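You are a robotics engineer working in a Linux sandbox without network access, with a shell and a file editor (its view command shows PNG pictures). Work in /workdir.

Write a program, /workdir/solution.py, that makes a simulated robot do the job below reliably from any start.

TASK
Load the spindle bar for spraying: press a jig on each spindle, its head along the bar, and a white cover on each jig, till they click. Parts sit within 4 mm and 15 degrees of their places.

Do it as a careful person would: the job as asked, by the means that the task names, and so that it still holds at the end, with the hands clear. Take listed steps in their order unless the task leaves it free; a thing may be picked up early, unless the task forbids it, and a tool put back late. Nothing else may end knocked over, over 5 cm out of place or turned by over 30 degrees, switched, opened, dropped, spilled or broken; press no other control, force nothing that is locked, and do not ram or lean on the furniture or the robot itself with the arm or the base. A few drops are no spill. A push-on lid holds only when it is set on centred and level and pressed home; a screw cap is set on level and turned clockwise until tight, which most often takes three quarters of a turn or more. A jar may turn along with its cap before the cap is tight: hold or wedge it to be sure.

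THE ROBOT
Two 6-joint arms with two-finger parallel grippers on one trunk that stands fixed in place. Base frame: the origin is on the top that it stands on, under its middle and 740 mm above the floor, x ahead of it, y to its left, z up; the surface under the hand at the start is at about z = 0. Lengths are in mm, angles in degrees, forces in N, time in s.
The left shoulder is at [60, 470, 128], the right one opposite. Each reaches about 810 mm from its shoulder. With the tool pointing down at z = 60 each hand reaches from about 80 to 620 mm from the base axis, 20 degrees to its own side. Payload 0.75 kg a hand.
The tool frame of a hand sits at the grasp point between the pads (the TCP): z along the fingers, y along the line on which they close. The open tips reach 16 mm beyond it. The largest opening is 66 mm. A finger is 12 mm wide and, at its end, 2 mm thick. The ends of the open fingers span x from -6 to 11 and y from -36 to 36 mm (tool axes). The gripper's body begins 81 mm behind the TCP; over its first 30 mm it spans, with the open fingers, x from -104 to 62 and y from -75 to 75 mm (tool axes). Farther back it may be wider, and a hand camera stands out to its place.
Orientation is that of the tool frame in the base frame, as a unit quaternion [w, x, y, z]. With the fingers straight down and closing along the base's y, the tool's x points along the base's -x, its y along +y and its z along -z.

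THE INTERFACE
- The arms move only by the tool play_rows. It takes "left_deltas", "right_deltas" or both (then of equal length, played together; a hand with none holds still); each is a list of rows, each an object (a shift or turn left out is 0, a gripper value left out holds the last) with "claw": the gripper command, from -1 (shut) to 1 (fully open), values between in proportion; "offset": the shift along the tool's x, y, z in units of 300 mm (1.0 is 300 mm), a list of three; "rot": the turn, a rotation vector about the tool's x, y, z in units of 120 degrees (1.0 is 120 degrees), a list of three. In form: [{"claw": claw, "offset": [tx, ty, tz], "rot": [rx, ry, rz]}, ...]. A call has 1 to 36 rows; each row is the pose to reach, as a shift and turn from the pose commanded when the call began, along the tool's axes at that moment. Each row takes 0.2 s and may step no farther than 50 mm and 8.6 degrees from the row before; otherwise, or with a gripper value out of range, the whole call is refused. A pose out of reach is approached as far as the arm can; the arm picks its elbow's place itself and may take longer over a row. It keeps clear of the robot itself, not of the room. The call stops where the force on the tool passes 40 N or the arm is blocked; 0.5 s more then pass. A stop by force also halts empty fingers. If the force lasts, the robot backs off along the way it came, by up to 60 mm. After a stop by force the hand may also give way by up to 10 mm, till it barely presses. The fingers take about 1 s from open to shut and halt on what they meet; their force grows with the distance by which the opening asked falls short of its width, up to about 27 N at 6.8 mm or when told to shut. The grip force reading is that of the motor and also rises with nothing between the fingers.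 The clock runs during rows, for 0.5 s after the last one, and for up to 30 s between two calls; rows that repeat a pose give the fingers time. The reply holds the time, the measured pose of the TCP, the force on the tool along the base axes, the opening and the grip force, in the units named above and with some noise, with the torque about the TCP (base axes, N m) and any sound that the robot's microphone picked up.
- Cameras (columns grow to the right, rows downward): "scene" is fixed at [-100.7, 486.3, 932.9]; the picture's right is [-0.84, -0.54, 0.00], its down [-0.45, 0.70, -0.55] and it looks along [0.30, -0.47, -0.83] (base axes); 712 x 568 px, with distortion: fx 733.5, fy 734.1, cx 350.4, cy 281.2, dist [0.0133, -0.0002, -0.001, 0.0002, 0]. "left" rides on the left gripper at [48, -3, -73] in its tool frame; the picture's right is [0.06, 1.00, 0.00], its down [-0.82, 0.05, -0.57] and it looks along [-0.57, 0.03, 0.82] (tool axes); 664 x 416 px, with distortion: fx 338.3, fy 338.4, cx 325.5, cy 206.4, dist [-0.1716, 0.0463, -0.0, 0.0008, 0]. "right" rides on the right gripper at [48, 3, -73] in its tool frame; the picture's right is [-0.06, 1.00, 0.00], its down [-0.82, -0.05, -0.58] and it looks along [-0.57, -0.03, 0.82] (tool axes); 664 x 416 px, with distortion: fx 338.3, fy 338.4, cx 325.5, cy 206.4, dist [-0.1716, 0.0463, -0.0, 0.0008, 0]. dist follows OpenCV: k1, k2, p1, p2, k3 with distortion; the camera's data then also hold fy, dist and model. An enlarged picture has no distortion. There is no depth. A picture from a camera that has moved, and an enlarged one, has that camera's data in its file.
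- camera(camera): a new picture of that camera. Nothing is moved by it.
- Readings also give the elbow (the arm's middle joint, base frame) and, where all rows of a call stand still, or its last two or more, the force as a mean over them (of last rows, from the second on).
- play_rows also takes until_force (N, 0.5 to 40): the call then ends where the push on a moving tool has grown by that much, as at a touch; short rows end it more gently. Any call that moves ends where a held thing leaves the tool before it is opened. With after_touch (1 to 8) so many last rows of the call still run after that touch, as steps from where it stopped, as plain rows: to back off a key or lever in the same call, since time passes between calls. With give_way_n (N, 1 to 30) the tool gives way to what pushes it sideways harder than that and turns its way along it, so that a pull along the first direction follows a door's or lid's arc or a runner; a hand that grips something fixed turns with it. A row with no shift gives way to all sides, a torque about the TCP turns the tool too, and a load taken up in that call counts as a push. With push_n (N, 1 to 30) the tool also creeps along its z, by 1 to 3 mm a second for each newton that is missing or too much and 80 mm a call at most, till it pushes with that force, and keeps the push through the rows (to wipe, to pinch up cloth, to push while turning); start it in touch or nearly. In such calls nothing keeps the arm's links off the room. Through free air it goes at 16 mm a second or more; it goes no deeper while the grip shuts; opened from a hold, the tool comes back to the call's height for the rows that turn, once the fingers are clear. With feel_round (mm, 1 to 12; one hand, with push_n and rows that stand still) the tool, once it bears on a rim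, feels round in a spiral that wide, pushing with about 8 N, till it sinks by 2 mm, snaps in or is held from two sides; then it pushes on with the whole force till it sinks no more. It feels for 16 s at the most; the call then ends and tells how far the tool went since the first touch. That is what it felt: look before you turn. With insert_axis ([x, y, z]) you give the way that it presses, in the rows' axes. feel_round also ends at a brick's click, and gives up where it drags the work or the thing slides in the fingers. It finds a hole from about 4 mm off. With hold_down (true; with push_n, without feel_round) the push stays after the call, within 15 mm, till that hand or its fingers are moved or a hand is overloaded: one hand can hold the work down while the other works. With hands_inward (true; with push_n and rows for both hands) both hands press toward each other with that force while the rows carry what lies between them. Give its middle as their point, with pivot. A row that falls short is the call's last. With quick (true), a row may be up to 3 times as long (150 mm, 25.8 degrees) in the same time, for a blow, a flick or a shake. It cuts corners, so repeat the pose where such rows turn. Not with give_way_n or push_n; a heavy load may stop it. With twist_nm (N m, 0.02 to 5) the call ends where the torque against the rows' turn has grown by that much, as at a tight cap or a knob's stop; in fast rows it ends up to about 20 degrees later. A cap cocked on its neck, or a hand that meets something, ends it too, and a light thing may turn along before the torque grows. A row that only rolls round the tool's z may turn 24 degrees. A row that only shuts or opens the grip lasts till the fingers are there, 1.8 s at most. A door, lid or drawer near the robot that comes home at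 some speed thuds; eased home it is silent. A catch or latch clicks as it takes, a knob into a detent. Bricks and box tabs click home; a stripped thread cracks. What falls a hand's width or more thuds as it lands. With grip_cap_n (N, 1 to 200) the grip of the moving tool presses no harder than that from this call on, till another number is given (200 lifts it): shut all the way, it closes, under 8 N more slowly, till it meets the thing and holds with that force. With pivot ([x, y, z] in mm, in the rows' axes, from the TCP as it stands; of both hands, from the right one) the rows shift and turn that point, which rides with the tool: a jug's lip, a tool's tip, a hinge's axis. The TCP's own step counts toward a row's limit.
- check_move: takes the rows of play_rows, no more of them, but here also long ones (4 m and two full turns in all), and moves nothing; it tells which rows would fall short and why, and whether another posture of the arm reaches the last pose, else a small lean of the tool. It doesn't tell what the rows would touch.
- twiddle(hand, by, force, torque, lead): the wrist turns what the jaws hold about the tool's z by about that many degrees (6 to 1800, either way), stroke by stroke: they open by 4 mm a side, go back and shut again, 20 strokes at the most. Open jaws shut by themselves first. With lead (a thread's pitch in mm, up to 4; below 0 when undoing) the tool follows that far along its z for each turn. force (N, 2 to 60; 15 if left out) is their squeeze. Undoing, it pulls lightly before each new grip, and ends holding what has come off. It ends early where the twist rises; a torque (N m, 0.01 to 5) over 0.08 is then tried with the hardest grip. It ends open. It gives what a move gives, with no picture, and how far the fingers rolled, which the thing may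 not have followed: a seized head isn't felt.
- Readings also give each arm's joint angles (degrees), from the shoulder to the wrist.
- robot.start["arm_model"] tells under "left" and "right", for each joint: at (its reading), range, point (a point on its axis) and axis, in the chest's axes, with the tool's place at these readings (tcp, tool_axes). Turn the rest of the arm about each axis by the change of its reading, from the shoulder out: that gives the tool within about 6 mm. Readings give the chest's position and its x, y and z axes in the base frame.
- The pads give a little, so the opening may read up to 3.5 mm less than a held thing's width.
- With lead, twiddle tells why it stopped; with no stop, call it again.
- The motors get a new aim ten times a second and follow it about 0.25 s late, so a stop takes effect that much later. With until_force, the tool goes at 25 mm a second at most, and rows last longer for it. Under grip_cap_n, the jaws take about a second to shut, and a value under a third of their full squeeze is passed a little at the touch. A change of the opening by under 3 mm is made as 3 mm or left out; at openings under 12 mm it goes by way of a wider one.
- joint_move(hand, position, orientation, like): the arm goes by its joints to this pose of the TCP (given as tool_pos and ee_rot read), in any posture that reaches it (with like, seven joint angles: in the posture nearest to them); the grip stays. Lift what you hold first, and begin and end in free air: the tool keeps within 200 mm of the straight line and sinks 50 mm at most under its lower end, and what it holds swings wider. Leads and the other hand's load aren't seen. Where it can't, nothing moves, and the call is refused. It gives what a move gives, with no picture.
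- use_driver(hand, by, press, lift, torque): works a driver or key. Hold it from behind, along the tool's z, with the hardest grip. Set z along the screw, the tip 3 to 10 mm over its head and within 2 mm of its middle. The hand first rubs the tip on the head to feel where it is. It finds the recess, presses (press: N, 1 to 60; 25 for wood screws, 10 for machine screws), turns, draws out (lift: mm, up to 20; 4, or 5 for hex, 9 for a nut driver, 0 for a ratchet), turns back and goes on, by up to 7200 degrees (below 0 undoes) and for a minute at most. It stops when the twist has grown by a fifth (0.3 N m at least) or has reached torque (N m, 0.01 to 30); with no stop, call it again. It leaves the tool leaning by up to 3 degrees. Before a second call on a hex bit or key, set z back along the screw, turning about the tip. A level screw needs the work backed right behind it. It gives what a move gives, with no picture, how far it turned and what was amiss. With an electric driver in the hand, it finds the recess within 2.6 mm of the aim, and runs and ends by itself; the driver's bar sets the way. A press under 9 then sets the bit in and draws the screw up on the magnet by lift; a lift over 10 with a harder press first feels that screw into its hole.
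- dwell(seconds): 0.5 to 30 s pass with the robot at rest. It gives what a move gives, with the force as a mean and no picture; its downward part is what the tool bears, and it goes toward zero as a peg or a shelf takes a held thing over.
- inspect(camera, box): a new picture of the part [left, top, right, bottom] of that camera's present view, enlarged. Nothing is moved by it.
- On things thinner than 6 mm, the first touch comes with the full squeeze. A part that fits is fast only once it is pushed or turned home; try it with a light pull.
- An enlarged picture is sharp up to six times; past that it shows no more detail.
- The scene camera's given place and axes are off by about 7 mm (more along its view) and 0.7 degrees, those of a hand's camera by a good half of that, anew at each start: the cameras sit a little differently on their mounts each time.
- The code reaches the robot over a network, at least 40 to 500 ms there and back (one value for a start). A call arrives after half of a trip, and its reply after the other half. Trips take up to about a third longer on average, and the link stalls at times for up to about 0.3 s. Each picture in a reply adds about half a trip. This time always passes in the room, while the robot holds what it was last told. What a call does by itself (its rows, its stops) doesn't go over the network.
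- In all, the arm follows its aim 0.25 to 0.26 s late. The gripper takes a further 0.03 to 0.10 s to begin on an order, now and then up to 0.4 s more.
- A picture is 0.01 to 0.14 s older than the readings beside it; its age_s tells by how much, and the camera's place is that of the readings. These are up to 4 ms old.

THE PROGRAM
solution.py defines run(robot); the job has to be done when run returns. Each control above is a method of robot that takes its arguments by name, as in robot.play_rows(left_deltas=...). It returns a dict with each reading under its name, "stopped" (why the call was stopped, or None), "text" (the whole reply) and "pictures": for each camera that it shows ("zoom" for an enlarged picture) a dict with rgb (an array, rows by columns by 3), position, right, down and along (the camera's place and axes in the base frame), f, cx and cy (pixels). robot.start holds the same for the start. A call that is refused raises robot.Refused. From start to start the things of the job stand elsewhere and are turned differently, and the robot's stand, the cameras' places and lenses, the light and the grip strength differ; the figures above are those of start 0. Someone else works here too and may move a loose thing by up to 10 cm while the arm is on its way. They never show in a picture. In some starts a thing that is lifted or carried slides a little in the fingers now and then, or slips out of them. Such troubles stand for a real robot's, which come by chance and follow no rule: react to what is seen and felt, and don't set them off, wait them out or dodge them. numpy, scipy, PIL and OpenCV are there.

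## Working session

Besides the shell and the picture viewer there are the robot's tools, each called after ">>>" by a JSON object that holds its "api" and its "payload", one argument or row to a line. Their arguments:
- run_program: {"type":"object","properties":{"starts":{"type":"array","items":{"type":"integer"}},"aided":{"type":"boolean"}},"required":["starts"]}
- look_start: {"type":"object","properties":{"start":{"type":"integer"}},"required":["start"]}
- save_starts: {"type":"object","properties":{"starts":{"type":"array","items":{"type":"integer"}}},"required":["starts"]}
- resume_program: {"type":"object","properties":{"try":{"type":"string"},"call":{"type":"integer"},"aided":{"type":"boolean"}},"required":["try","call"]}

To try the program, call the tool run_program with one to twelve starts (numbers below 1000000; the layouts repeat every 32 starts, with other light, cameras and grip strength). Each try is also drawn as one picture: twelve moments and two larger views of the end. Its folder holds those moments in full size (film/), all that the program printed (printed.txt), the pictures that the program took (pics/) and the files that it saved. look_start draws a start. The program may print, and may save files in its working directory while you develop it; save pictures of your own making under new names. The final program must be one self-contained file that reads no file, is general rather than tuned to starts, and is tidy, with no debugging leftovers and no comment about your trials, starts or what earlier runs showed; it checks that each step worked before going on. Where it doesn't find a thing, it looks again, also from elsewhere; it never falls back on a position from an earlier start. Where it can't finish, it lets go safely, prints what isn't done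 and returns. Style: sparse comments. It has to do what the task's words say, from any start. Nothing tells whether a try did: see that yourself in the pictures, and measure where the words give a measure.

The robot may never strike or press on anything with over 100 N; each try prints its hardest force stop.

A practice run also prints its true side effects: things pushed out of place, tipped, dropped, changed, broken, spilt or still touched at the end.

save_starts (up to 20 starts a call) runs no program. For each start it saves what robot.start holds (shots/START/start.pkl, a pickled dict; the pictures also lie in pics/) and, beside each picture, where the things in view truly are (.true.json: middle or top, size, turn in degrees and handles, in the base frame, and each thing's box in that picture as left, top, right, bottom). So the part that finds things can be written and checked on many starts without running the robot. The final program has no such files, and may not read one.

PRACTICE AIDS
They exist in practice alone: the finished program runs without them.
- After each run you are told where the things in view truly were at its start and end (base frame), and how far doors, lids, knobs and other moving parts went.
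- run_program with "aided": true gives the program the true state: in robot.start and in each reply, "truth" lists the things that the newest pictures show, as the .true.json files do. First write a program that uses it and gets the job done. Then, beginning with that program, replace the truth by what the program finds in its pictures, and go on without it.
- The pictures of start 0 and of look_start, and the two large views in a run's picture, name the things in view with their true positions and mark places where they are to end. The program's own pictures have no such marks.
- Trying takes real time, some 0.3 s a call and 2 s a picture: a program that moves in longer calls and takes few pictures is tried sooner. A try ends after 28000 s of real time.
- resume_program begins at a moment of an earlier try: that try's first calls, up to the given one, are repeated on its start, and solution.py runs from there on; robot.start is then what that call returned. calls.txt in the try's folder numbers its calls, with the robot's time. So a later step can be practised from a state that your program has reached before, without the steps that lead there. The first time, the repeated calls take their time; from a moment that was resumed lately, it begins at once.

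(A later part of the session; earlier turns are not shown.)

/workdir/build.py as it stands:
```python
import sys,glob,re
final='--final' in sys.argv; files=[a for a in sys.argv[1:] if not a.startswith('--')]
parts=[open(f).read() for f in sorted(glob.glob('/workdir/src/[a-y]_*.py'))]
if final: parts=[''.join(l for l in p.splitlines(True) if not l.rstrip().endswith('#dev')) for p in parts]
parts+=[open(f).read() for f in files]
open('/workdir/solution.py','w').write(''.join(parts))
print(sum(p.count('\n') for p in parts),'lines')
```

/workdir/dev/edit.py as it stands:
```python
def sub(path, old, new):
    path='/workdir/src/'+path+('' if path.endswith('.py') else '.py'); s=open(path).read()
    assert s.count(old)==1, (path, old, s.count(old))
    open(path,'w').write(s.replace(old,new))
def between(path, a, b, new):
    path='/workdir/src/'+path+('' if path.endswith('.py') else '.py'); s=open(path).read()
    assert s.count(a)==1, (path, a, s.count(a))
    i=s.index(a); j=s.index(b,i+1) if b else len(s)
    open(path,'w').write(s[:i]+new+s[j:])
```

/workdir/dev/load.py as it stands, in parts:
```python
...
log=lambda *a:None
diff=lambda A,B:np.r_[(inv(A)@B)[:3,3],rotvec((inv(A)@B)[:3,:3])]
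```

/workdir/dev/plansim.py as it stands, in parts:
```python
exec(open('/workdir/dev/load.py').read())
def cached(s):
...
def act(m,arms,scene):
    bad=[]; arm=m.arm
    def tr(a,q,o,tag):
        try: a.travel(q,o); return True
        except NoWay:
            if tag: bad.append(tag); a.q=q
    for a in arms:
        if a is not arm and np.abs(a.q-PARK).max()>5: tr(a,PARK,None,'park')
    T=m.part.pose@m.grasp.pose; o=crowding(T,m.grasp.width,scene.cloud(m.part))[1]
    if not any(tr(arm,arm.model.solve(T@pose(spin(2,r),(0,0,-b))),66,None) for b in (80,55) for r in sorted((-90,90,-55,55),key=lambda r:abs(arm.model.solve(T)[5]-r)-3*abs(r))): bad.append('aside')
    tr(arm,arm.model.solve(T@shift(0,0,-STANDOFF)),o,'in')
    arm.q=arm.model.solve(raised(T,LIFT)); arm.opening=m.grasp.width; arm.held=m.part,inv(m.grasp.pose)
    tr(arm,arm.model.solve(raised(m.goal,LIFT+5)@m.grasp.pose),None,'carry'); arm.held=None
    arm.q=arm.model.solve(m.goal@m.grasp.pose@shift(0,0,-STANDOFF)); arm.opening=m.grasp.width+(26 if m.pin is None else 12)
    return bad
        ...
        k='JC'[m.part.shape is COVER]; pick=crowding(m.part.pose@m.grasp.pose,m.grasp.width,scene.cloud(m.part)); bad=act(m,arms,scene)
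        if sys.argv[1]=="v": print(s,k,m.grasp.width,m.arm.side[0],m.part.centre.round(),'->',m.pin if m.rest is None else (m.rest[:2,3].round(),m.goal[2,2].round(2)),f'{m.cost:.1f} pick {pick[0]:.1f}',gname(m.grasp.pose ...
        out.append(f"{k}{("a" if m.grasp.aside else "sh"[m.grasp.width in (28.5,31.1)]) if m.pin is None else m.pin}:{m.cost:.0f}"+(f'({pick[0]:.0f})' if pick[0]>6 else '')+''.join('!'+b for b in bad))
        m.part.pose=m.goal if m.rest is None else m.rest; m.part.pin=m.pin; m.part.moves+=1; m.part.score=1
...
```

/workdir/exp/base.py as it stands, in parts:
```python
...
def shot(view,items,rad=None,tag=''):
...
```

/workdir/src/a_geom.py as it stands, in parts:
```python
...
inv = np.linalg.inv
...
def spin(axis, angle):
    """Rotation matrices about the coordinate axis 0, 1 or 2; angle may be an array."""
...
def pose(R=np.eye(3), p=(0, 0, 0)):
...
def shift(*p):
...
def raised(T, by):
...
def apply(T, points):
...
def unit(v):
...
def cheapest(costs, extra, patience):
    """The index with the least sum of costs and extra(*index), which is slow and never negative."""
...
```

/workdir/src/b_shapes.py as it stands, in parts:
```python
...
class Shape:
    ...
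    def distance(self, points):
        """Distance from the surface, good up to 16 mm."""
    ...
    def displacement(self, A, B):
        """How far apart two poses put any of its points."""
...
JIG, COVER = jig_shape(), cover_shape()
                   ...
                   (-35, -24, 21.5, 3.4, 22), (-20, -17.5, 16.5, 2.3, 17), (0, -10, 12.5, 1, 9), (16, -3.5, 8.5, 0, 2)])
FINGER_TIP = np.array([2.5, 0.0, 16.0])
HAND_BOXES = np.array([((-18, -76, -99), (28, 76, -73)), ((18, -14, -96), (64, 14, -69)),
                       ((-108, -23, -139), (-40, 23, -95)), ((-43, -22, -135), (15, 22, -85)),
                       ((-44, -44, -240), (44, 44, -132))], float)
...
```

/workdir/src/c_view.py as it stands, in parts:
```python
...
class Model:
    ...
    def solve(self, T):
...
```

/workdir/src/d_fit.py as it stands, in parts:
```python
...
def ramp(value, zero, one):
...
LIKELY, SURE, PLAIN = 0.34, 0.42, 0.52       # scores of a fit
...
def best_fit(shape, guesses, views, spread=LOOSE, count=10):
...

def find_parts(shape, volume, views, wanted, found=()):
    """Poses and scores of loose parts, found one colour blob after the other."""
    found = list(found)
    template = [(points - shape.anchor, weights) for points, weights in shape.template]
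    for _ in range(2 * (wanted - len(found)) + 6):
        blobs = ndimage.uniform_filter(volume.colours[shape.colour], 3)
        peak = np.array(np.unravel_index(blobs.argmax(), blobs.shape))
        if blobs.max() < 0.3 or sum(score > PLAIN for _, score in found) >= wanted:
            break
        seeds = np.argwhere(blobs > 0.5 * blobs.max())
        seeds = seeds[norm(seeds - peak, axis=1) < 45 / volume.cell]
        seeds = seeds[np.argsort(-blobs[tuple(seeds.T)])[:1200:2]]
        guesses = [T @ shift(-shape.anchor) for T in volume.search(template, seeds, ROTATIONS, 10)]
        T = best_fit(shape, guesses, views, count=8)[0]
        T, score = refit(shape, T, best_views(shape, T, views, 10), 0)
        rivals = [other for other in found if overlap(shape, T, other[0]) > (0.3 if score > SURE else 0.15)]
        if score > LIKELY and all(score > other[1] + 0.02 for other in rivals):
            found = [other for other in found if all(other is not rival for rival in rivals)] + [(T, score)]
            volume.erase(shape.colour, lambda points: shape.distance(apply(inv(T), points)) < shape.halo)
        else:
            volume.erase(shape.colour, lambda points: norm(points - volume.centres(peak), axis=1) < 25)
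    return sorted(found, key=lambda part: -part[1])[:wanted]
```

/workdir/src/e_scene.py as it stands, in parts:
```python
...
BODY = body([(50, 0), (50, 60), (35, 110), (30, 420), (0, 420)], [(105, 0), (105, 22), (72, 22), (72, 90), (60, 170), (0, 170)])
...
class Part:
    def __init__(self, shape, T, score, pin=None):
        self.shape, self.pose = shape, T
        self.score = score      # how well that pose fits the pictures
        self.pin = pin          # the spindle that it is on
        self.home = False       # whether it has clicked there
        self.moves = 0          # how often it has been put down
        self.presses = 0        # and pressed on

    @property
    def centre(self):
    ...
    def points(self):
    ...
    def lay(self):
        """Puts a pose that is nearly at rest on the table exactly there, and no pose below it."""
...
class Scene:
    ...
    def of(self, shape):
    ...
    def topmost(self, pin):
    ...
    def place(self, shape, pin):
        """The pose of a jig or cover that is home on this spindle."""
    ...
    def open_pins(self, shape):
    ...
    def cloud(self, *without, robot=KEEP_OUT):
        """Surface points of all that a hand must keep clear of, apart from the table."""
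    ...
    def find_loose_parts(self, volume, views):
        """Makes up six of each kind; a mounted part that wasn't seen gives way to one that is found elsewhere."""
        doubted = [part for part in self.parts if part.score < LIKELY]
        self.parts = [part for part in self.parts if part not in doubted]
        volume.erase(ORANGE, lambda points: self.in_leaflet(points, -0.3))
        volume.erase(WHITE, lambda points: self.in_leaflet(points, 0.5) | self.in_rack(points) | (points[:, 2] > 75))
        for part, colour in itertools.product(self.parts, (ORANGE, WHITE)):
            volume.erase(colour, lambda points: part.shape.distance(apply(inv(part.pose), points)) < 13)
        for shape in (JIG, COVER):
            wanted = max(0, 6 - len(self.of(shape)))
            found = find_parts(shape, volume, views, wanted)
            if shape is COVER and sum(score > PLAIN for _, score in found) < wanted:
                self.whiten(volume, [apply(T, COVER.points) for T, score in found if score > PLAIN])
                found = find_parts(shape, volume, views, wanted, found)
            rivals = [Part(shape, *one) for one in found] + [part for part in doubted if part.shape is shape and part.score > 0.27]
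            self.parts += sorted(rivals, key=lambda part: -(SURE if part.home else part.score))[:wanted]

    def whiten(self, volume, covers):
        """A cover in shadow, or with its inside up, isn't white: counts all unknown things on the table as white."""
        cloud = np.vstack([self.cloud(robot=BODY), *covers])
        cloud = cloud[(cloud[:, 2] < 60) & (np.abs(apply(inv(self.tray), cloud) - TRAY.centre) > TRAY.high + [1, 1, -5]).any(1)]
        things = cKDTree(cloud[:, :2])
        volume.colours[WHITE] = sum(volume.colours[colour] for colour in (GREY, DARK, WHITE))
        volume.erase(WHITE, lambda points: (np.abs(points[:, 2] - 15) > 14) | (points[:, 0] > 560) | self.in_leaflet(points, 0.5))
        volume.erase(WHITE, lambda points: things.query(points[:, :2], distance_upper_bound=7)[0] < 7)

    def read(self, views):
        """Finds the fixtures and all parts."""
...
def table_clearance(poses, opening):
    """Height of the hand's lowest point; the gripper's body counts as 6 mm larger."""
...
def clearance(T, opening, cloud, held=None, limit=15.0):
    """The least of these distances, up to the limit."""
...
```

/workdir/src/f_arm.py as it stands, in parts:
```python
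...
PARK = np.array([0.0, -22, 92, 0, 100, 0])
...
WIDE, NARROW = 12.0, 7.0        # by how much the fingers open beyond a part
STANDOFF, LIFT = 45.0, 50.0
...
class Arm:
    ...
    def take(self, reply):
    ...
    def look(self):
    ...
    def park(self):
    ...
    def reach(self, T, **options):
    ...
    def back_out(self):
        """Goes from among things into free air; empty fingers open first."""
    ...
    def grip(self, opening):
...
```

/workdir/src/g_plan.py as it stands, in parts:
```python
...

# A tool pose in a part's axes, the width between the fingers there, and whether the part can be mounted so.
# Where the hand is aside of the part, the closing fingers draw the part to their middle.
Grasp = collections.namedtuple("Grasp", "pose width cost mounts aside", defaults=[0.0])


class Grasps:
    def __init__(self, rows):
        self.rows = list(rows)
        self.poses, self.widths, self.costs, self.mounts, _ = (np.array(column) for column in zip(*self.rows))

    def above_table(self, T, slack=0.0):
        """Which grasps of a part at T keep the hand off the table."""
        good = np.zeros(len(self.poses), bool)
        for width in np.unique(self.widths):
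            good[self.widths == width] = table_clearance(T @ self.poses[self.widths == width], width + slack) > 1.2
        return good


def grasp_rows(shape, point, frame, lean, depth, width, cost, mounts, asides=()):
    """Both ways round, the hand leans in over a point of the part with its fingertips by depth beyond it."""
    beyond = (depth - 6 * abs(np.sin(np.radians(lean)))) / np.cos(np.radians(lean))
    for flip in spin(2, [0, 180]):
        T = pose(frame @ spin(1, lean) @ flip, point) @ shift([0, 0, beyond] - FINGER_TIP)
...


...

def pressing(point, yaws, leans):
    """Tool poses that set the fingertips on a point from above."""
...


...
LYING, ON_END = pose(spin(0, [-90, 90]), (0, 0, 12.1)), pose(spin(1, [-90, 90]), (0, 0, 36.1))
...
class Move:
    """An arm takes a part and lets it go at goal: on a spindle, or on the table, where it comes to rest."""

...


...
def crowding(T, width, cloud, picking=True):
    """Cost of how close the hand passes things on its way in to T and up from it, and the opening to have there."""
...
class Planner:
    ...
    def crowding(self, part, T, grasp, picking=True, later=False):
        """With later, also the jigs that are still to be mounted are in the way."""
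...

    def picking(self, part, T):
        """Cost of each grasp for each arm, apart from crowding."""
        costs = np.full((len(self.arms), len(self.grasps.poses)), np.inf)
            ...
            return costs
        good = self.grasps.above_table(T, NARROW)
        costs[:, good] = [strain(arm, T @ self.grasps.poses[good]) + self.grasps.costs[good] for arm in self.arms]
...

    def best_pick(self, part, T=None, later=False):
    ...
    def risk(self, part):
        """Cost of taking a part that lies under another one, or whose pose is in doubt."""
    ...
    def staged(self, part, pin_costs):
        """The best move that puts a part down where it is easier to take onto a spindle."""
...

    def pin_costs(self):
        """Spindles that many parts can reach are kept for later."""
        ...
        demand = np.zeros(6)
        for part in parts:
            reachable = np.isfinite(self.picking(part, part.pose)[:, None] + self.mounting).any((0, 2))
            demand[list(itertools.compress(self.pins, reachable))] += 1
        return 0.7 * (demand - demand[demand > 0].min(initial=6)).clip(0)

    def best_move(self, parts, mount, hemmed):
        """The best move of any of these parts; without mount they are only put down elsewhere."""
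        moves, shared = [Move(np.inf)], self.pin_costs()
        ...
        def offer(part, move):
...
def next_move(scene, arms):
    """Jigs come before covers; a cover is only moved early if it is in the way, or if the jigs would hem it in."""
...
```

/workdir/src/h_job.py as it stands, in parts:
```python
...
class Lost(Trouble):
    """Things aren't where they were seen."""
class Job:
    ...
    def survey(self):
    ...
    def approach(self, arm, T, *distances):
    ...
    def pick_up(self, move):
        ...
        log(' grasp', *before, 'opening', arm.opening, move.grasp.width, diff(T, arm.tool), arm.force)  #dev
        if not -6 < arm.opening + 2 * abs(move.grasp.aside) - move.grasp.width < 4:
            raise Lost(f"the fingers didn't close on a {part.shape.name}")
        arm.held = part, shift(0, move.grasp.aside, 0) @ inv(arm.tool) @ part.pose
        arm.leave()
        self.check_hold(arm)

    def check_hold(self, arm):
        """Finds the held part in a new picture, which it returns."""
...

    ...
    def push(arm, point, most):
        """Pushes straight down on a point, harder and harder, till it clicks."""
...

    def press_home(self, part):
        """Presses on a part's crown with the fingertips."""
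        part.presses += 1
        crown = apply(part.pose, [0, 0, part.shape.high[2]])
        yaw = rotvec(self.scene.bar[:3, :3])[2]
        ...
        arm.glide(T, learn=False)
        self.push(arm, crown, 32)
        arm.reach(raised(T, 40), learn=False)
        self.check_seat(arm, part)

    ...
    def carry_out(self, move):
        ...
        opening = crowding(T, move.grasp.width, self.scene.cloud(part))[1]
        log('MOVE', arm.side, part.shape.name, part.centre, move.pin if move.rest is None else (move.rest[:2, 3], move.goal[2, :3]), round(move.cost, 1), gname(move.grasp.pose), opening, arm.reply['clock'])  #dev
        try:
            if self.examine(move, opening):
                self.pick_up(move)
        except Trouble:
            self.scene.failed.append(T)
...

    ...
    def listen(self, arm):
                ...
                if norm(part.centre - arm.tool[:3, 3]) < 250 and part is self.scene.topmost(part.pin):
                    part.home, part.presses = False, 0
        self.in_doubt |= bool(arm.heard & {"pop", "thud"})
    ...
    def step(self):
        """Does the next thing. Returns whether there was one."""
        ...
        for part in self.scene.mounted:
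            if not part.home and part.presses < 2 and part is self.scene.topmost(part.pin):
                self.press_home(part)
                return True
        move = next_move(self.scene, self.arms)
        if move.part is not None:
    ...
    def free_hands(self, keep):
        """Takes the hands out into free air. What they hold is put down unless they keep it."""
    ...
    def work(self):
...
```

View /workdir/v/a.jpg

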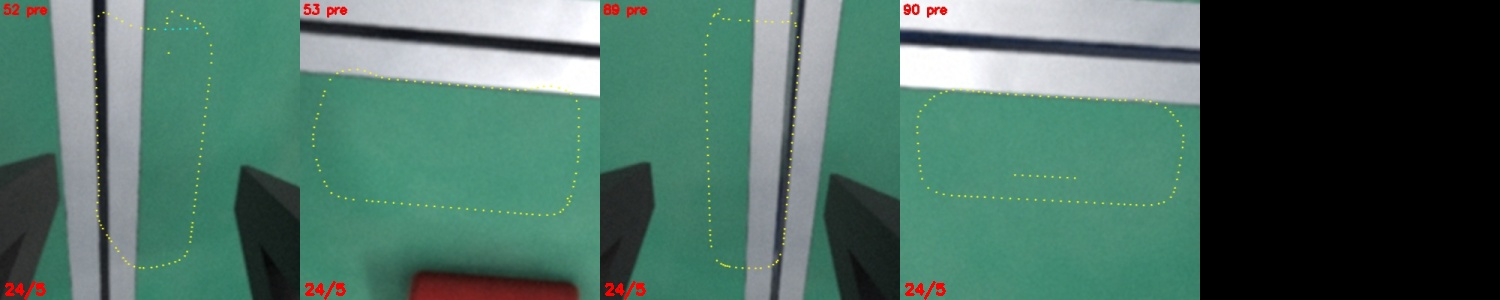

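```bash
cd /workdir && python - <<'E'
import sys; sys.path.insert(0,'/workdir/dev')
from edit import *
# plausibility
sub('d_fit','def find_parts(shape, volume, views, wanted, found=()):','def find_parts(shape, volume, views, wanted, can_rest, found=()):')
sub('d_fit','if score > LIKELY and all(score > other[1] + 0.02 for other in rivals):','if score > LIKELY and can_rest(shape, T) and all(score > other[1] + 0.02 for other in rivals):')
sub('e_scene','find_parts(shape, volume, views, wanted)','find_parts(shape, volume, views, wanted, self.can_rest)')
sub('e_scene','find_parts(shape, volume, views, wanted, found)','find_parts(shape, volume, views, wanted, self.can_rest, found)')
sub('e_scene','''    def whiten(self''','''    def can_rest(self, shape, T):
        """Whether a loose part could stay at T; a jig may lie on others that aren't known yet."""
        lowest = apply(T, shape.points)[:, 2].min()
        return lowest < 8 or (lowest < 38 and (shape is JIG or shape.distance(apply(inv(T), self.cloud(robot=BODY))).min() < 5))

    def whiten(self''')
# grasps
between('g_plan','# A tool pose in a part','    def above_table','''# A tool pose in a part's axes, the width between the fingers there, and whether the part can be mounted so.
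# A nudge is a grasp that is off centre or askew: the closing fingers draw the part into the grasp called centred.
Grasp = collections.namedtuple("Grasp", "pose width cost mounts centred", defaults=[None])


class Grasps:
    def __init__(self, rows):
        self.rows = list(rows)
        self.poses, self.widths, self.costs, self.mounts = (np.array([row[k] for row in self.rows]) for k in range(4))
        self.nudges = np.array([row.centred is not None for row in self.rows])

''')
between('g_plan','def grasp_rows(','def pressing(','''def grasp_rows(shape, point, frame, lean, depth, width, cost, mounts, nudges=False):
    """Both ways round, the hand leans in over a point of the part with its fingertips by depth beyond it."""
    beyond = (depth - 6 * abs(np.sin(np.radians(lean)))) / np.cos(np.radians(lean))
    for flip in spin(2, [0, 180]):
        hand = pose(spin(1, lean) @ flip) @ shift([0, 0, beyond] - FINGER_TIP)
        T = pose(frame, point) @ hand
        # Seen end on, a cover doesn't tell how it lies in the fingers.
        end_on = ramp(abs(T[0, :3] @ SIGHT), 0.8, 0.94) if shape is COVER else 0
        if end_on == 1 or clearance(T, width + 8, shape.points[::2]) < 2.5:
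            continue
        grasp = Grasp(T, width, cost + 4 * end_on + 2 * (shape is JIG and T[2, 0] > 0.3 and T[2, 3] < 60), mounts)
        yield grasp
        for aside, yaw in [(s * a, s * b) for s in (-1, 1) for a, b in ((10, 0), (20, 0), (0, 20), (0, 38))] if nudges else ():
            aside = np.clip(aside, (width - 56) / 2, (56 - width) / 2)
            span = width / np.cos(np.radians(yaw)) + 16 * abs(np.tan(np.radians(yaw))) + 2 * abs(aside)
            yield Grasp(pose(frame, point) @ pose(spin(2, yaw), (0, aside, 0)) @ hand, round(span), abs(lean) / 30 + abs(yaw) / 20, False, grasp)


def jig_grasps():
    """Across the socket from any side, across the neck, and across the head from above."""
    sideways = np.array([[0, 1, 0], [0, 0, -1], [-1, 0, 0]], float)
    for height, roll, lean, depth in itertools.product((12, 19, 26, 32), range(0, 360, 15), (-45, -30, -15, 0, 15, 27, 35, 42), (5, 9)):
        cost = abs(height - 26) / 8 + 2 * abs(np.sin(np.radians(roll))) + (depth < 9) / 2
        yield from grasp_rows(JIG, (0, 0, height), spin(2, roll) @ sideways, lean, depth, 12, cost, True, (height, roll % 180, depth) == (26, 0, 5))
    for roll, lean in itertools.product((0, 180), (-30, -15, 0, 10)):
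        yield from grasp_rows(JIG, (0, 3.2, 51), spin(2, roll) @ sideways, lean, 7, 10.5, 3, True)
    for x, lean in itertools.product((-17, 17), range(-45, 46, 15)):
        yield from grasp_rows(JIG, (x, 0, 86), spin(1, 180), lean, 8, 20, 2 + abs(lean) / 30, True)


def cover_grasps():
    """Across the walls from the crown or the open side; and from the walls' edges to the crown, the deeper the better."""
    edgewise = [(90, 1, 10.5, 28.8, 0), (70, -1.2, 3, 33.2, 2), (90, 1, 5, 29, 4), (90, 0, -5.5, 29, 30)]
    for x, lean in itertools.product((0, -12, 12, -26, 26), range(-60, 61, 15)):
        cost, ear = abs(x) / 8 + abs(lean) / 30, 2.6 * (abs(x) > 20)
        for depth, extra in ((9, 0), (4, 1)) if not ear else ():
            yield from grasp_rows(COVER, (x, 0, 2), spin(1, 180), lean, depth, 24.2, cost + extra, abs(lean) < 50, x == 0)
            yield from grasp_rows(COVER, (x, 0, -4), np.eye(3), lean, depth, 24.2, cost + extra, False, x == 0)
        for sign, (roll, z, depth, width, extra) in itertools.product((-1, 1), edgewise):
            frame = spin(0, sign * roll) @ spin(1, 180)
            yield from grasp_rows(COVER, (x, 0, z - ear / 2), frame, lean, depth, width + ear, cost + extra + ear, False, x == 0 and extra > 2)


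''')
sub('b_shapes','FINGER_TIP = np.array([2.5, 0.0, 16.0])\n','FINGER_TIP = np.array([2.5, 0.0, 16.0])\nSIGHT = unit([-48, 0, 88])      # from the hand\'s camera to what it holds\n')
sub('g_plan','''    def picking(self, part, T):
        """Cost of each grasp for each arm, apart from crowding."""''','''    def picking(self, part, T, nudges=False):
        """Cost of each grasp, or each nudge, for each arm, apart from crowding."""''')
sub('g_plan','good = self.grasps.above_table(T, NARROW)','good = self.grasps.above_table(T, NARROW) & (self.grasps.nudges == nudges)')
sub('g_plan','''    def pin_costs(self):''','''    def nudged(self, part):
        """The best move that only draws a part along the table, to where it is easier to take."""
        def drawn(grasp):
            return part.pose @ self.grasps.poses[grasp] @ inv(self.grasps.rows[grasp].centred.pose)

        @functools.lru_cache(maxsize=None)
        def onward(key):
            T = np.reshape(key, (4, 4))
            level = np.abs(T[2] - part.pose[2]) @ [20, 20, 20, 1] < 3
            return self.best_pick(part, T)[1] if level and self.shape.distance(apply(inv(T), self.clouds[part])).min() > 0 else np.inf

        def extra(_, grasp):
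            close = self.crowding(part, part.pose, grasp)
            return close if np.isinf(close) else close + onward(tuple(drawn(grasp).round(3).flat))

        index, cost = cheapest(self.picking(part, part.pose, True), extra, 600)
        if index is None:
            return Move(np.inf)
        return Move(cost + 10 + 3 * part.moves, self.arms[index[0]], part, self.grasps.rows[index[1]], rest=drawn(index[1]))

    def pin_costs(self):''')
sub('g_plan','''        for part in parts:
            if min(move.cost for move in moves) > self.best_pick(part)[1] + self.risk(part) + 8:
                offer(part, self.staged(part, shared if part in hemmed else pin_costs[part]))
''','''        for part in parts:
            picking = self.best_pick(part)[1]
            if min(move.cost for move in moves) > picking + self.risk(part) + 8:
                offer(part, self.staged(part, shared if part in hemmed else pin_costs[part]))
            if min(move.cost for move in moves) > 15 + self.risk(part) and picking > 11:
                offer(part, self.nudged(part))
''')
sub('g_plan','''    """An arm takes a part and lets it go at goal: on a spindle, or on the table, where it comes to rest."""''','''    """An arm takes a part and lets it go at goal: on a spindle, or on the table, where it comes to rest. A nudge has no goal."""''')
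# job
sub('h_job','''        if not -6 < arm.opening + 2 * abs(move.grasp.aside) - move.grasp.width < 4:
            raise Lost(f"the fingers didn't close on a {part.shape.name}")
        arm.held = part, shift(0, move.grasp.aside, 0) @ inv(arm.tool) @ part.pose
''','''        if not -6 < arm.opening - move.grasp.width < 4:
            raise Lost(f"the fingers didn't close on a {part.shape.name}")
        arm.held = part, inv(arm.tool) @ part.pose
''')
sub('h_job','''    def check_hold(self, arm):''','''    def nudge(self, move):
        arm, part, width = move.arm, move.part, move.grasp.centred.width
        self.approach(arm, part.pose @ move.grasp.pose, 14, 0)
        arm.grip(width + 1)
        log(' nudged', diff(part.pose @ move.grasp.pose, arm.tool), arm.force, arm.opening)  #dev
        part.pose, part.moves = arm.tool @ inv(move.grasp.centred.pose), part.moves + 1
        part.lay()
        arm.back_out()

    def check_hold(self, arm):''')
sub('h_job','''        log('MOVE', arm.side, part.shape.name, part.centre, move.pin if move.rest is None else (move.rest[:2, 3], move.goal[2, :3]),''','''        log('MOVE', arm.side, part.shape.name, part.centre, move.pin if move.rest is None else (move.rest[:2, 3], 'NUDGE' if move.goal is None else move.goal[2, :3]),''')
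sub('h_job','''                self.pick_up(move)
        except''','''                (self.nudge if move.goal is None else self.pick_up)(move)
        except''')
s=open('dev/plansim.py').read()
s=s.replace('"a" if m.grasp.aside else','"n" if m.grasp.centred else').replace("m.goal[2,2].round(2))","'N' if m.goal is None else m.goal[2,2].round(2))").replace("    arm.q=arm.model.solve(raised(T,LIFT));","    if m.goal is None: return bad\n    arm.q=arm.model.solve(raised(T,LIFT));")
open('dev/plansim.py','w').write(s)
E
grep -n "opening = crowding\|def crowding" -A1 src/*.py | head -20;  (OMP_NUM_THREADS=1 python dev/plansim.py q 21 20 22 > /tmp/p0.txt 2>&1 & OMP_NUM_THREADS=1 python dev/plansim.py v 5 > /tmp/p1.txt 2>&1; wait); cat /tmp/p0.txt /tmp/p1.txt
```

```text
src/g_plan.py:125:def crowding(T, width, cloud, picking=True):
src/g_plan.py-126-    """Cost of how close the hand passes things on its way in to T and up from it, and the opening to have there."""
--
src/g_plan.py:161:    def crowding(self, part, T, grasp, picking=True, later=False):
src/g_plan.py-162-        """With later, also the jigs that are still to be mounted are in the way."""
--
src/h_job.py:222:        opening = crowding(arm.tool, arm.opening, self.scene.cloud(part), False)[1]
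src/h_job.py-223-        arm.held, part.pose, part.pin = None, move.goal, move.pin
--
src/h_job.py:266:        opening = crowding(T, move.grasp.width, self.scene.cloud(part))[1]
src/h_job.py-267-        log('MOVE', arm.side, part.shape.name, part.centre, move.pin if move.rest is None else (move.rest[:2, 3], 'NUDGE' if move.goal is None else move.goal[2, :3]), round(move.cost, 1), gname(move.grasp.pose), opening, arm.reply['clock'])  #dev
21 20 J0:1 J3:3 J4:7 Js:10 J5:3 Jn:16 J2:2 Js:23(7) J1:2 C0:5 Cs:9 C2:2!in Cs:9 C4:2 Cs:9 C5:2 Cs:10 C1:2 Cs:11 C3:2 63s
20 20 J0:1 J5:3 Cn:21 Cs:23 J2:5 Js:9 J1:2 Js:10 J3:1 J4:1 C5:3 C0:6 Cs:8 C4:2 Cs:9 C1:2 Cs:9 C2:2 Cs:10 C3:2 64s
22 19 J4:1 J0:3 Cs:10 J3:6 J5:17(12) Cs:21 J1:1 J2:1 C5:2 C3:2 Cs:9 C0:2 Cs:10 C4:2 Cs:9 C2:2 Cn:21(6) Cs:14 C1:2 43s
5 J 12 l [314. 159.  15.] -> 4 3.9 pick 0.0 tip[-2  6 23] a[-0.2  0.9 -0.5] x[ 0.1 -0.4 -0.9] 3.2s []
5 J 12 l [228. -39.   9.] -> 5 3.3 pick 0.0 tip[ 0 -2 25] a[ 0.  -0.8 -0.6] x[ 0.   0.6 -0.8] 2.8s []
5 C 33.2 r [321.  -3.  12.] -> (array([280., -40.]), np.float64(0.0)) 16.9 pick 4.4 tip[-12   0  -1] a[ 0.5 -0.8 -0.3] x[0.9 0.5 0.2] 15.3s []
5 J 12 l [353. 304.   9.] -> 3 4.7 pick 0.0 tip[ 0 -2 31] a[ 0.  -0.9 -0.5] x[ 0.   0.5 -0.9] 2.1s []
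5 C 49 r [ 337. -150.   12.] -> (array([ 327., -149.]), 'N') 23.8 pick 5.6 tip[  5  -8 -10] a[-0.5  0.9 -0. ] x[0.9 0.5 0. ] 6.2s []
5 J 12 l [110. 244.  30.] -> (array([135., -83.]), np.float64(0.0)) 11.3 pick 0.0 tip[ 0  9 26] a[0. 1. 0.] x[ 0.  0. -1.] 11.1s []
5 J 12 r [160. -40.  11.] -> 0 1.5 pick 0.0 tip[ 0  2 25] a[ 0.   0.9 -0.5] x[-0.  -0.5 -0.9] 1.7s []
5 J 12 l [152. 249.   9.] -> 2 8.0 pick 3.4 tip[ 0 -2 31] a[ 0.  -0.8 -0.6] x[ 0.  -0.6  0.8] 1.6s []
5 C 28.8 r [ 327. -149.   12.] -> (array([200., -40.]), np.float64(0.0)) 42.7 pick 6.4 tip[ 0 10  1] a[ 0.  1. -0.] x[ 1. -0.  0.] 1.9s []
5 J 12 l [171. 169.   9.] -> (array([ 95., 203.]), np.float64(0.05)) 7.7 pick 0.0 tip[ 0 -3 25] a[ 0.  -1.  -0.3] x[ 0.   0.3 -1. ] 0.8s []
5 J 12 r [120. 160.   9.] -> 1 1.3 pick 0.0 tip[ 0 -1 25] a[ 0.  -0.7 -0.7] x[ 0.   0.7 -0.7] 0.6s []
5 C 24.2 l [280. -40.  36.] -> 3 1.6 pick 0.0 tip[ 3  0 -4] a[ 0.5  0.  -0.9] x[0.9 0.  0.5] 0.9s []
5 C 28.8 l [111.  51.  12.] -> (array([120.,   0.]), np.float64(0.0)) 9.1 pick 0.0 tip[-4  8  1] a[-0.5  0.9 -0. ] x[-0.9 -0.5  0. ] 4.8s []
5 C 24.2 r [120.   0.  36.] -> 1 2.3 pick 0.0 tip[-5  0 -3] a[-0.7  0.  -0.7] x[-0.7  0.   0.7] 0.5s []
5 C 28.8 r [ 172. -315.   12.] -> (array([ 360., -360.]), np.float64(0.0)) 9.9 pick 0.0 tip[-4 -8  1] a[-0.5 -0.9 -0. ] x[-0.9  0.5  0. ] 3.0s []
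5 C 24.2 r [ 360. -360.   36.] -> 2 1.9 pick 0.0 tip[-3  0 -4] a[-0.5  0.  -0.9] x[-0.9  0.   0.5] 1.8s ['in']
5 C 28.8 r [  32. -209.   12.] -> (array([ 120., -200.]), np.float64(0.0)) 10.3 pick 0.0 tip[4 7 1] a[ 0.5  0.9 -0. ] x[ 0.9 -0.5  0. ] 1.8s []
5 C 24.2 r [ 120. -200.   36.] -> 0 2.7 pick 0.0 tip[ 5  0 -3] a[ 0.7  0.  -0.7] x[0.7 0.  0.7] 0.4s []
5 C 33.2 r [ 89. -70.  12.] -> (array([120.,  80.]), np.float64(0.0)) 14.2 pick 2.5 tip[ 0  0 -1] a[-0.5 -0.8 -0.3] x[-0.9  0.5  0.2] 1.8s []
5 C 24.2 l [120.  80.  36.] -> 4 2.3 pick 0.0 tip[-5  0 -3] a[-0.7  0.  -0.7] x[-0.7  0.   0.7] 0.3s []
5 C 28.8 r [200. -40.  12.] -> (array([120.,  80.]), np.float64(0.0)) 17.2 pick 0.9 tip[-10   9   1] a[ 0.3  1.  -0. ] x[ 1.  -0.3  0. ] 0.9s []
5 C 24.2 l [120.  80.  36.] -> 5 2.1 pick 0.0 tip[ 5  0 -3] a[ 0.7  0.  -0.7] x[0.7 0.  0.7] 0.3s []
5 22 J4:4 J5:3 Cs:17 J3:5 Cn:24 Js:11 J0:2 J2:8 Cs:43(6) Js:8 J1:1 C3:2 Cs:9 C1:2 Cs:10 C2:2!in Cs:10 C0:3 Cs:14 C4:2 Cs:17 C5:2 64s
```

```bash
cd /workdir && python - <<'E'
import sys; sys.path.insert(0,'/workdir/dev')
from edit import *
between('g_plan','        for aside, yaw in [(s * a','def jig_grasps','''        for sign, (aside, yaw) in itertools.product((-1, 1), [(10, 0), (min(20, 28 - width / 2), 0), (0, 20), (0, 38)] * nudges):
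            T = pose(frame, point) @ pose(spin(2, sign * yaw), (0, sign * aside, 0)) @ hand
            span = next((span for span in range(int(width), 59, 2) if clearance(T, span + 4, shape.points[::2]) > 2), None)
            if span:
                yield Grasp(T, span, abs(lean) / 30 + yaw / 20, False, grasp)


''')
E
cat > /tmp/in.py <<'E'
import sys,time; sys.argv=['x']; t=time.time()
src=open('/workdir/dev/plansim.py').read().split("if __name__")[0]; exec(src); print('load',time.time()-t)
import collections
for sh in (JIG,COVER): print(len(sh.grasps.rows),sh.grasps.nudges.sum(),sorted(collections.Counter(sh.grasps.widths[sh.grasps.nudges]).items()))
scene,arms=cached(5)
for a in arms: a.park()
for k,p in enumerate(scene.of(JIG)): p.pose=scene.place(JIG,k); p.pin=k
c=scene.of(COVER)[0]
for p in scene.of(COVER)[1:]: scene.parts.remove(p)
for yaw in range(0,360,30):
  for R in ON_END[:1]:
    c.pose=pose(spin(2,yaw),(360,-360,0))@R
    for a in arms: a.q=PARK
    m=next_move(scene,arms); T=c.pose@m.grasp.pose; q=m.arm.model.solve(T@shift(0,0,-STANDOFF))
    print(yaw,round(m.cost,1),m.pin,T[:3,2].round(1),q.round(),act(m,arms,scene),[ (m.arm.model.solve(T@pose(spin(2,r),(0,0,-80))).round()[5],round(table_clearance(T@pose(spin(2,r),(0,0,-80)),66))) for r in (-90,90)])
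E
OMP_NUM_THREADS=1 python /tmp/in.py
```

```text
load 1.725022792816162
2913 248 [(np.float64(18.0), 16), (np.float64(20.0), 28), (np.float64(22.0), 9), (np.float64(24.0), 4), (np.float64(26.0), 5), (np.float64(28.0), 18), (np.float64(30.0), 8), (np.float64(32.0), 77), (np.float64(34.0), 1), (np.float64(36.0), 7), (np.float64(38.0), 1), (np.float64(40.0), 8), (np.float64(42.0), 2), (np.float64(52.0), 64)]
1543 815 [(np.float64(24.0), 32), (np.float64(32.0), 9), (np.float64(34.0), 34), (np.float64(35.0), 4), (np.float64(36.0), 13), (np.float64(37.0), 24), (np.float64(38.0), 16), (np.float64(39.0), 21), (np.float64(40.0), 26), (np.float64(41.0), 13), (np.float64(42.0), 14), (np.float64(43.0), 8), (np.float64(44.0), 10), (np.float64(45.0), 27), (np.float64(46.0), 107), (np.float64(47.0), 46), (np.float64(48.0), 13), (np.float64(49.0), 57), (np.float64(50.0), 8), (np.float64(51.0), 35), (np.float64(52.0), 15), (np.float64(53.0), 48), (np.float64(54.0), 11), (np.float64(55.0), 27), (np.float64(56.0), 100), (np.float64(57.0), 60), (np.float64(58.0), 37)]
0 3.0 1 [ 0.7  0.  -0.7] [ 41. -22. 156. -70.  28. 108.] [] [(np.float64(7.0), 65), (np.float64(-173.0), 65)]
30 9.4 None [-0.4  0.8 -0.5] [ -12.   27.  105.   44.   94. -141.] [] [(np.float64(130.0), 44), (np.float64(-50.0), 44)]
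60 1.9 1 [ 0.4  0.8 -0.5] [ -25.   -0.  151.   83.   60. -141.] ['in'] [(np.float64(133.0), 44), (np.float64(-47.0), 44)]
90 2.4 1 [ 0.   0.7 -0.7] [ -15.    5.  128.   51.   68. -125.] [] [(np.float64(146.0), 65), (np.float64(-34.0), 65)]
120 2.4 1 [-0.4  0.6 -0.7] [  -8.   18.  108.   38.   85. -135.] [] [(np.float64(136.0), 65), (np.float64(-44.0), 65)]
150 2.3 1 [-0.8  0.4 -0.5] [  -2.   39.   83.   31.  111. -148.] [] [(np.float64(124.0), 44), (np.float64(-56.0), 44)]
180 9.3 None [ 0.   0.7 -0.7] [ -14.    5.  128.   51.   67. -125.] [] [(np.float64(146.0), 63), (np.float64(-34.0), 63)]
210 9.3 None [-0.4  0.6 -0.7] [  -8.   18.  109.   38.   84. -135.] [] [(np.float64(136.0), 63), (np.float64(-44.0), 63)]
240 9.6 None [-0.6  0.4 -0.7] [   1.   27.   92.   26.   98. -147.] [] [(np.float64(124.0), 63), (np.float64(-56.0), 63)]
270 9.4 None [ 0.   0.7 -0.7] [ -15.    5.  128.   51.   68. -126.] [] [(np.float64(146.0), 65), (np.float64(-34.0), 65)]
300 9.4 None [-0.4  0.6 -0.7] [  -9.   18.  108.   38.   85. -135.] [] [(np.float64(136.0), 65), (np.float64(-44.0), 65)]
330 2.2 1 [ 0.7 -0.4 -0.5] [ 62.   5. 144. -67.  65. 149.] [] [(np.float64(57.0), 44), (np.float64(-123.0), 44)]
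```

```bash
cd /workdir && python - <<'E'
import sys; sys.path.insert(0,'/workdir/dev')
from edit import *
sub('e_scene','''        self.home = False       # whether it has clicked there
        self.moves = 0          # how often it has been put down
        self.presses = 0        # and pressed on
''','''        self.home = False       # whether it has clicked there
        self.pressed = False    # whether it has been pressed on once more
        self.was_home = False   # whether it had clicked before something came loose
        self.moves = 0          # how often it has been put down
''')
between('h_job','        opening = crowding(arm.tool, arm.opening, self.scene.cloud(part), False)[1]','    def press_home','''        opening = crowding(arm.tool, arm.opening, self.scene.cloud(part), False)[1]
        arm.held, part.pose, part.pin = None, move.goal, move.pin
        part.home, part.pressed, part.was_home = arm.clicked, False, False
        arm.grip(opening + 2)
        arm.reach(arm.tool @ shift(0, 0, -STANDOFF), learn=False)
        self.check_seat(arm, part)

    def check_seat(self, arm, part):
        """A part is home if it has clicked, or if it had before and is still just in its place."""
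        view = arm.look()
        found, score = best_fit(part.shape, [part.pose @ shift(x, 0, 0) for x in (0, -6, 6)], [view], (3, 3, 20, 2, 2, 6))
        log(' seat', arm.clicked, diff(part.pose, found), round(score, 2)); shot(view, [(part.shape, found)], tag='after')  #dev
        miss = part.shape.displacement(part.pose, found) if score > SURE else np.inf
        part.home = arm.clicked or (part.was_home and miss < 4)
        if not part.home and miss > 9:
            raise Lost(f"a {part.shape.name} isn't on as it should be")

''')
sub('h_job','        part.presses += 1\n','        part.pressed = True\n')
sub('h_job','''        self.push(arm, crown, 32)
''','''        self.push(arm, crown, 32)
        part.home = arm.clicked
''')
sub('h_job','part.home, part.presses = False, 0','part.home, part.pressed, part.was_home = False, False, part.home or part.was_home')
sub('h_job','''            if not part.home and part.presses < 2 and part is self.scene.topmost(part.pin):
                self.press_home(part)
                return True
''','''            if not part.home and part is self.scene.topmost(part.pin):
                if not part.pressed:
                    self.press_home(part)
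                    return True
                part.pin = None     # it won't click as it sits, so it is put on anew
''')
E
cat > exp/hem.py <<'E'

def run(robot):
    """Mount the jigs, then put covers next to the bar and see that they are got out again."""
    job = Job(robot); scene = job.scene
    job.survey()
    while scene.open_pins(JIG):
        try: job.step()
        except Trouble as t: log('TROUBLE', t); job.free_hands(True); job.in_doubt = True
    job.work()
E
python build.py exp/base.py && python -c "import solution" && rm -f log.txt
```

```text
1950 lines
```

>>> {"api": "run_program", "payload": {
  "starts": [5,21,20,23,11]
}}

```text
start 5: the program ran to its end; ended at 1154 s after 704 calls; force stops 0; side effects: none; picture: runs/025_start5/film.png
truly, at the start (base frame, mm): clean jig middle [317.0, 159.0, 15.0], turned -27.0 degrees; clean jig middle [114.0, 244.0, 28.0], turned 71.0 degrees; clean jig middle [357.0, 304.0, 8.0], turned -96.0 degrees; clean jig middle [174.0, 169.0, 9.0], turned 155.0 degrees; clean jig middle [155.0, 249.0, 8.0], turned 94.0 degrees; clean jig middle [231.0, -38.0, 8.0], turned -102.0 degrees; bare cover middle [324.0, -3.0, 12.0], turned 65.0 degrees; bare cover middle [34.0, -210.0, 12.0], turned -9.0 degrees; bare cover middle [113.0, 52.0, 12.0], turned -174.0 degrees; bare cover middle [91.0, -70.0, 12.0], turned -104.0 degrees; bare cover middle [339.0, -150.0, 12.0], turned 85.0 degrees; bare cover middle [175.0, -315.0, 12.0], turned -7.0 degrees; leaflet middle [549.0, -49.0, 133.0], turned -96.0 degrees; supply blister tray middle [235.0, -170.0, 8.0], turned -90.0 degrees
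truly, at the end (base frame, mm): clean jig middle [385.0, -135.0, 86.0], turned -90.0 degrees; clean jig middle [385.0, 45.0, 86.0], turned -90.0 degrees; clean jig middle [385.0, 225.0, 86.0], turned 90.0 degrees; clean jig middle [385.0, -45.0, 86.0], turned 90.0 degrees; clean jig middle [385.0, -225.0, 86.0], turned 90.0 degrees; clean jig middle [385.0, 135.0, 86.0], turned 90.0 degrees; bare cover middle [385.0, -135.0, 124.0], turned -90.0 degrees; bare cover middle [34.0, -210.0, 12.0], turned -9.0 degrees; bare cover middle [385.0, -225.0, 124.0], turned 90.0 degrees; bare cover middle [91.0, -70.0, 12.0], turned -104.0 degrees; bare cover middle [385.0, 225.0, 124.0], turned 90.0 degrees; bare cover middle [361.0, -359.0, 36.0], turned 74.0 degrees; supply blister tray middle [235.0, -170.0, 8.0], turned -90.0 degrees; scrap tray middle [350.0, 750.0, 15.0], turned -90.0 degrees
Trouble: stopped in row 6 (right hand): the held thing left the tool; the commanded pose is now the measured one
Trouble: no free way
Trouble: no free way
Trouble: no free way
Trouble: no free way
Trouble: no free way
Trouble: no free way
Trouble: no free way
Trouble: no free way
Trouble: no free way
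Trouble: no free way
Not done: cover on spindle 3, cover on spindle 4, cover on spindle 5

start 21: the program ran to its end; ended at 1394 s after 861 calls; force stops 0; side effects: none; picture: runs/025_start21/film.png
truly, at the start (base frame, mm): clean jig middle [116.0, 321.0, 8.0], turned -66.0 degrees; clean jig middle [295.0, 243.0, 8.0], turned 159.0 degrees; clean jig middle [327.0, 174.0, 8.0], turned -19.0 degrees; clean jig middle [332.0, 349.0, 8.0], turned -119.0 degrees; clean jig middle [463.0, 158.0, 43.0], turned 92.0 degrees; clean jig middle [290.0, -17.0, 8.0], turned -147.0 degrees; bare cover middle [155.0, 61.0, 12.0], turned -8.0 degrees; bare cover middle [368.0, -314.0, 12.0], turned -59.0 degrees; bare cover middle [235.0, -129.0, 20.0], turned -90.0 degrees; bare cover middle [133.0, -25.0, 12.0], turned 40.0 degrees; bare cover middle [75.0, 186.0, 12.0], turned -82.0 degrees; bare cover middle [84.0, -251.0, 12.0], turned -95.0 degrees; scrap tray middle [350.0, 750.0, 15.0], turned -90.0 degrees; supply blister tray middle [235.0, -170.0, 8.0], turned -90.0 degrees
truly, at the end (base frame, mm): clean jig middle [385.0, -45.0, 86.0], turned 92.0 degrees; clean jig middle [385.0, 135.0, 86.0], turned 91.0 degrees; clean jig middle [385.0, 45.0, 86.0], turned 90.0 degrees; clean jig middle [385.0, 225.0, 86.0], turned 92.0 degrees; clean jig middle [385.0, -135.0, 86.0], turned -90.0 degrees; clean jig middle [385.0, -225.0, 86.0], turned 90.0 degrees; bare cover middle [385.0, 135.0, 124.0], turned 90.0 degrees; bare cover middle [385.0, -135.0, 124.0], turned -90.0 degrees; bare cover middle [385.0, -225.0, 124.0], turned -90.0 degrees; bare cover middle [385.0, 225.0, 124.0], turned 91.0 degrees; bare cover middle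 [385.0, -45.0, 124.0], turned -89.0 degrees; bare cover middle [385.0, 45.0, 124.0], turned -90.0 degrees; scrap tray middle [350.0, 750.0, 15.0], turned -90.0 degrees
Trouble: a jig isn't where it was
Trouble: no free way
All six jigs and covers are home.

start 20: the program ran to its end; ended at 3287 s after 2037 calls; force stops 1, the hardest at 58 N; side effects: ld tray tipped; picture: runs/025_start20/film.png
truly, at the start (base frame, mm): clean jig middle [353.0, 367.0, 31.0], turned 168.0 degrees; clean jig middle [355.0, 108.0, 8.0], turned 155.0 degrees; clean jig middle [329.0, -25.0, 8.0], turned -93.0 degrees; clean jig middle [310.0, 362.0, 12.0], turned 158.0 degrees; clean jig middle [295.0, 104.0, 55.0], turned -3.0 degrees; clean jig middle [134.0, 135.0, 8.0], turned 43.0 degrees; bare cover middle [199.0, -72.0, 12.0], turned 89.0 degrees; bare cover middle [120.0, -114.0, 12.0], turned 152.0 degrees; bare cover middle [204.0, 26.0, 12.0], turned -31.0 degrees; bare cover middle [388.0, -92.0, 12.0], turned 86.0 degrees; bare cover middle [273.0, -358.0, 12.0], turned -115.0 degrees; bare cover middle [243.0, -211.0, 20.0], turned -90.0 degrees; supply blister tray middle [285.0, -170.0, 8.0], turned -90.0 degrees; leaflet middle [582.0, 63.0, 133.0], turned -91.0 degrees
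truly, at the end (base frame, mm): clean jig middle [435.0, -135.0, 86.0], turned -89.0 degrees; clean jig middle [435.0, 135.0, 86.0], turned 90.0 degrees; clean jig middle [435.0, -225.0, 86.0], turned 90.0 degrees; clean jig middle [435.0, 45.0, 86.0], turned 91.0 degrees; clean jig middle [435.0, -45.0, 86.0], turned -93.0 degrees; clean jig middle [435.0, 225.0, 86.0], turned 92.0 degrees; bare cover middle [435.0, -225.0, 124.0], turned -90.0 degrees; bare cover middle [435.0, -135.0, 124.0], turned 90.0 degrees; bare cover middle [435.0, 135.0, 124.0], turned 90.0 degrees; bare cover middle [435.0, 225.0, 124.0], turned -90.0 degrees; bare cover middle [435.0, -45.0, 124.0], turned 86.0 degrees; bare cover middle [435.0, 45.0, 124.0], turned 90.0 degrees; scrap tray middle [400.0, 750.0, 15.0], turned -90.0 degrees
Trouble: stopped in row 5 (left hand): the force on the tool changed by as much as was asked; the commanded pose now lies on the row's line, as far along as the tool got
Trouble: a cover isn't where it was
Trouble: out of reach
Trouble: out of reach
Trouble: a cover doesn't go on
Trouble: a cover doesn't go on
Trouble: a cover doesn't go on
Trouble: stopped in row 13 (left hand): the force on the tool passed its limit at 58 N (the readings are from after the stop); the commanded pose is now the measured one
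Trouble: stopped in row 7 (left hand): the held thing left the tool; the commanded pose is now the measured one
All six jigs and covers are home.

start 23: the program ran to its end; ended at 1642 s after 858 calls; force stops 0; side effects: none; picture: runs/025_start23/film.png
truly, at the start (base frame, mm): clean jig middle [205.0, 329.0, 8.0], turned 118.0 degrees; clean jig middle [382.0, 89.0, 8.0], turned -25.0 degrees; clean jig middle [442.0, 377.0, 8.0], turned 96.0 degrees; clean jig middle [161.0, 191.0, 8.0], turned 43.0 degrees; clean jig middle [216.0, 231.0, 10.0], turned 19.0 degrees; clean jig middle [493.0, 21.0, 45.0], turned 85.0 degrees; bare cover middle [327.0, -79.0, 20.0], turned -90.0 degrees; bare cover middle [109.0, -39.0, 12.0], turned -116.0 degrees; bare cover middle [391.0, -151.0, 12.0], turned -93.0 degrees; bare cover middle [277.0, 4.0, 12.0], turned 8.0 degrees; bare cover middle [170.0, -215.0, 12.0], turned -167.0 degrees; bare cover middle [144.0, 78.0, 12.0], turned -151.0 degrees; supply blister tray middle [285.0, -120.0, 8.0], turned -90.0 degrees; leaflet middle [580.0, 30.0, 133.0], turned -96.0 degrees
truly, at the end (base frame, mm): clean jig middle [435.0, -85.0, 86.0], turned 89.0 degrees; clean jig middle [435.0, 95.0, 86.0], turned 89.0 degrees; clean jig middle [435.0, 275.0, 86.0], turned 90.0 degrees; clean jig middle [435.0, 185.0, 86.0], turned 89.0 degrees; clean jig middle [435.0, -175.0, 86.0], turned -89.0 degrees; clean jig middle [435.0, 5.0, 86.0], turned -90.0 degrees; bare cover middle [435.0, -175.0, 124.0], turned -90.0 degrees; bare cover middle [435.0, 185.0, 124.0], turned -90.0 degrees; bare cover middle [435.0, -85.0, 124.0], turned 90.0 degrees; bare cover middle [435.0, 275.0,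 124.0], turned 90.0 degrees; bare cover middle [435.0, 95.0, 124.0], turned 89.0 degrees; bare cover middle [435.0, 5.0, 124.0], turned 90.0 degrees
Trouble: out of reach
Trouble: a cover isn't where it was
All six jigs and covers are home.

start 11: the program ran to its end; ended at 1186 s after 754 calls; force stops 0; side effects: none; picture: runs/025_start11/film.png
truly, at the start (base frame, mm): clean jig middle [145.0, -11.0, 8.0], turned 77.0 degrees; clean jig middle [159.0, 77.0, 8.0], turned 67.0 degrees; clean jig middle [166.0, 249.0, 8.0], turned -109.0 degrees; clean jig middle [175.0, 325.0, 8.0], turned 176.0 degrees; clean jig middle [459.0, -121.0, 44.0], turned 93.0 degrees; clean jig middle [53.0, -167.0, 8.0], turned -168.0 degrees; bare cover middle [338.0, -350.0, 12.0], turned -148.0 degrees; bare cover middle [116.0, -321.0, 12.0], turned 170.0 degrees; bare cover middle [66.0, 133.0, 12.0], turned -46.0 degrees; bare cover middle [222.0, -26.0, 12.0], turned -94.0 degrees; bare cover middle [193.0, -129.0, 20.0], turned -90.0 degrees; bare cover middle [302.0, -27.0, 12.0], turned 149.0 degrees; supply blister tray middle [235.0, -170.0, 8.0], turned -90.0 degrees; leaflet middle [537.0, 16.0, 133.0], turned -87.0 degrees
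truly, at the end (base frame, mm): clean jig middle [385.0, 45.0, 86.0], turned 89.0 degrees; clean jig middle [385.0, 225.0, 86.0], turned 89.0 degrees; clean jig middle [385.0, 135.0, 86.0], turned 89.0 degrees; clean jig middle [385.0, -45.0, 86.0], turned 89.0 degrees; clean jig middle [385.0, -135.0, 86.0], turned -90.0 degrees; clean jig middle [385.0, -225.0, 86.0], turned 91.0 degrees; bare cover middle [385.0, 45.0, 124.0], turned -90.0 degrees; bare cover middle [385.0, -45.0, 124.0], turned 90.0 degrees; bare cover middle [385.0, 225.0, 124.0], turned 90.0 degrees; bare cover middle [385.0, -225.0, 124.0], turned 90.0 degrees; bare cover middle [385.0, -135.0, 124.0], turned -90.0 degrees; bare cover middle [385.0, 135.0, 124.0], turned 90.0 degrees; scrap tray middle [350.0, 750.0, 15.0], turned -90.0 degrees
All six jigs and covers are home.
```

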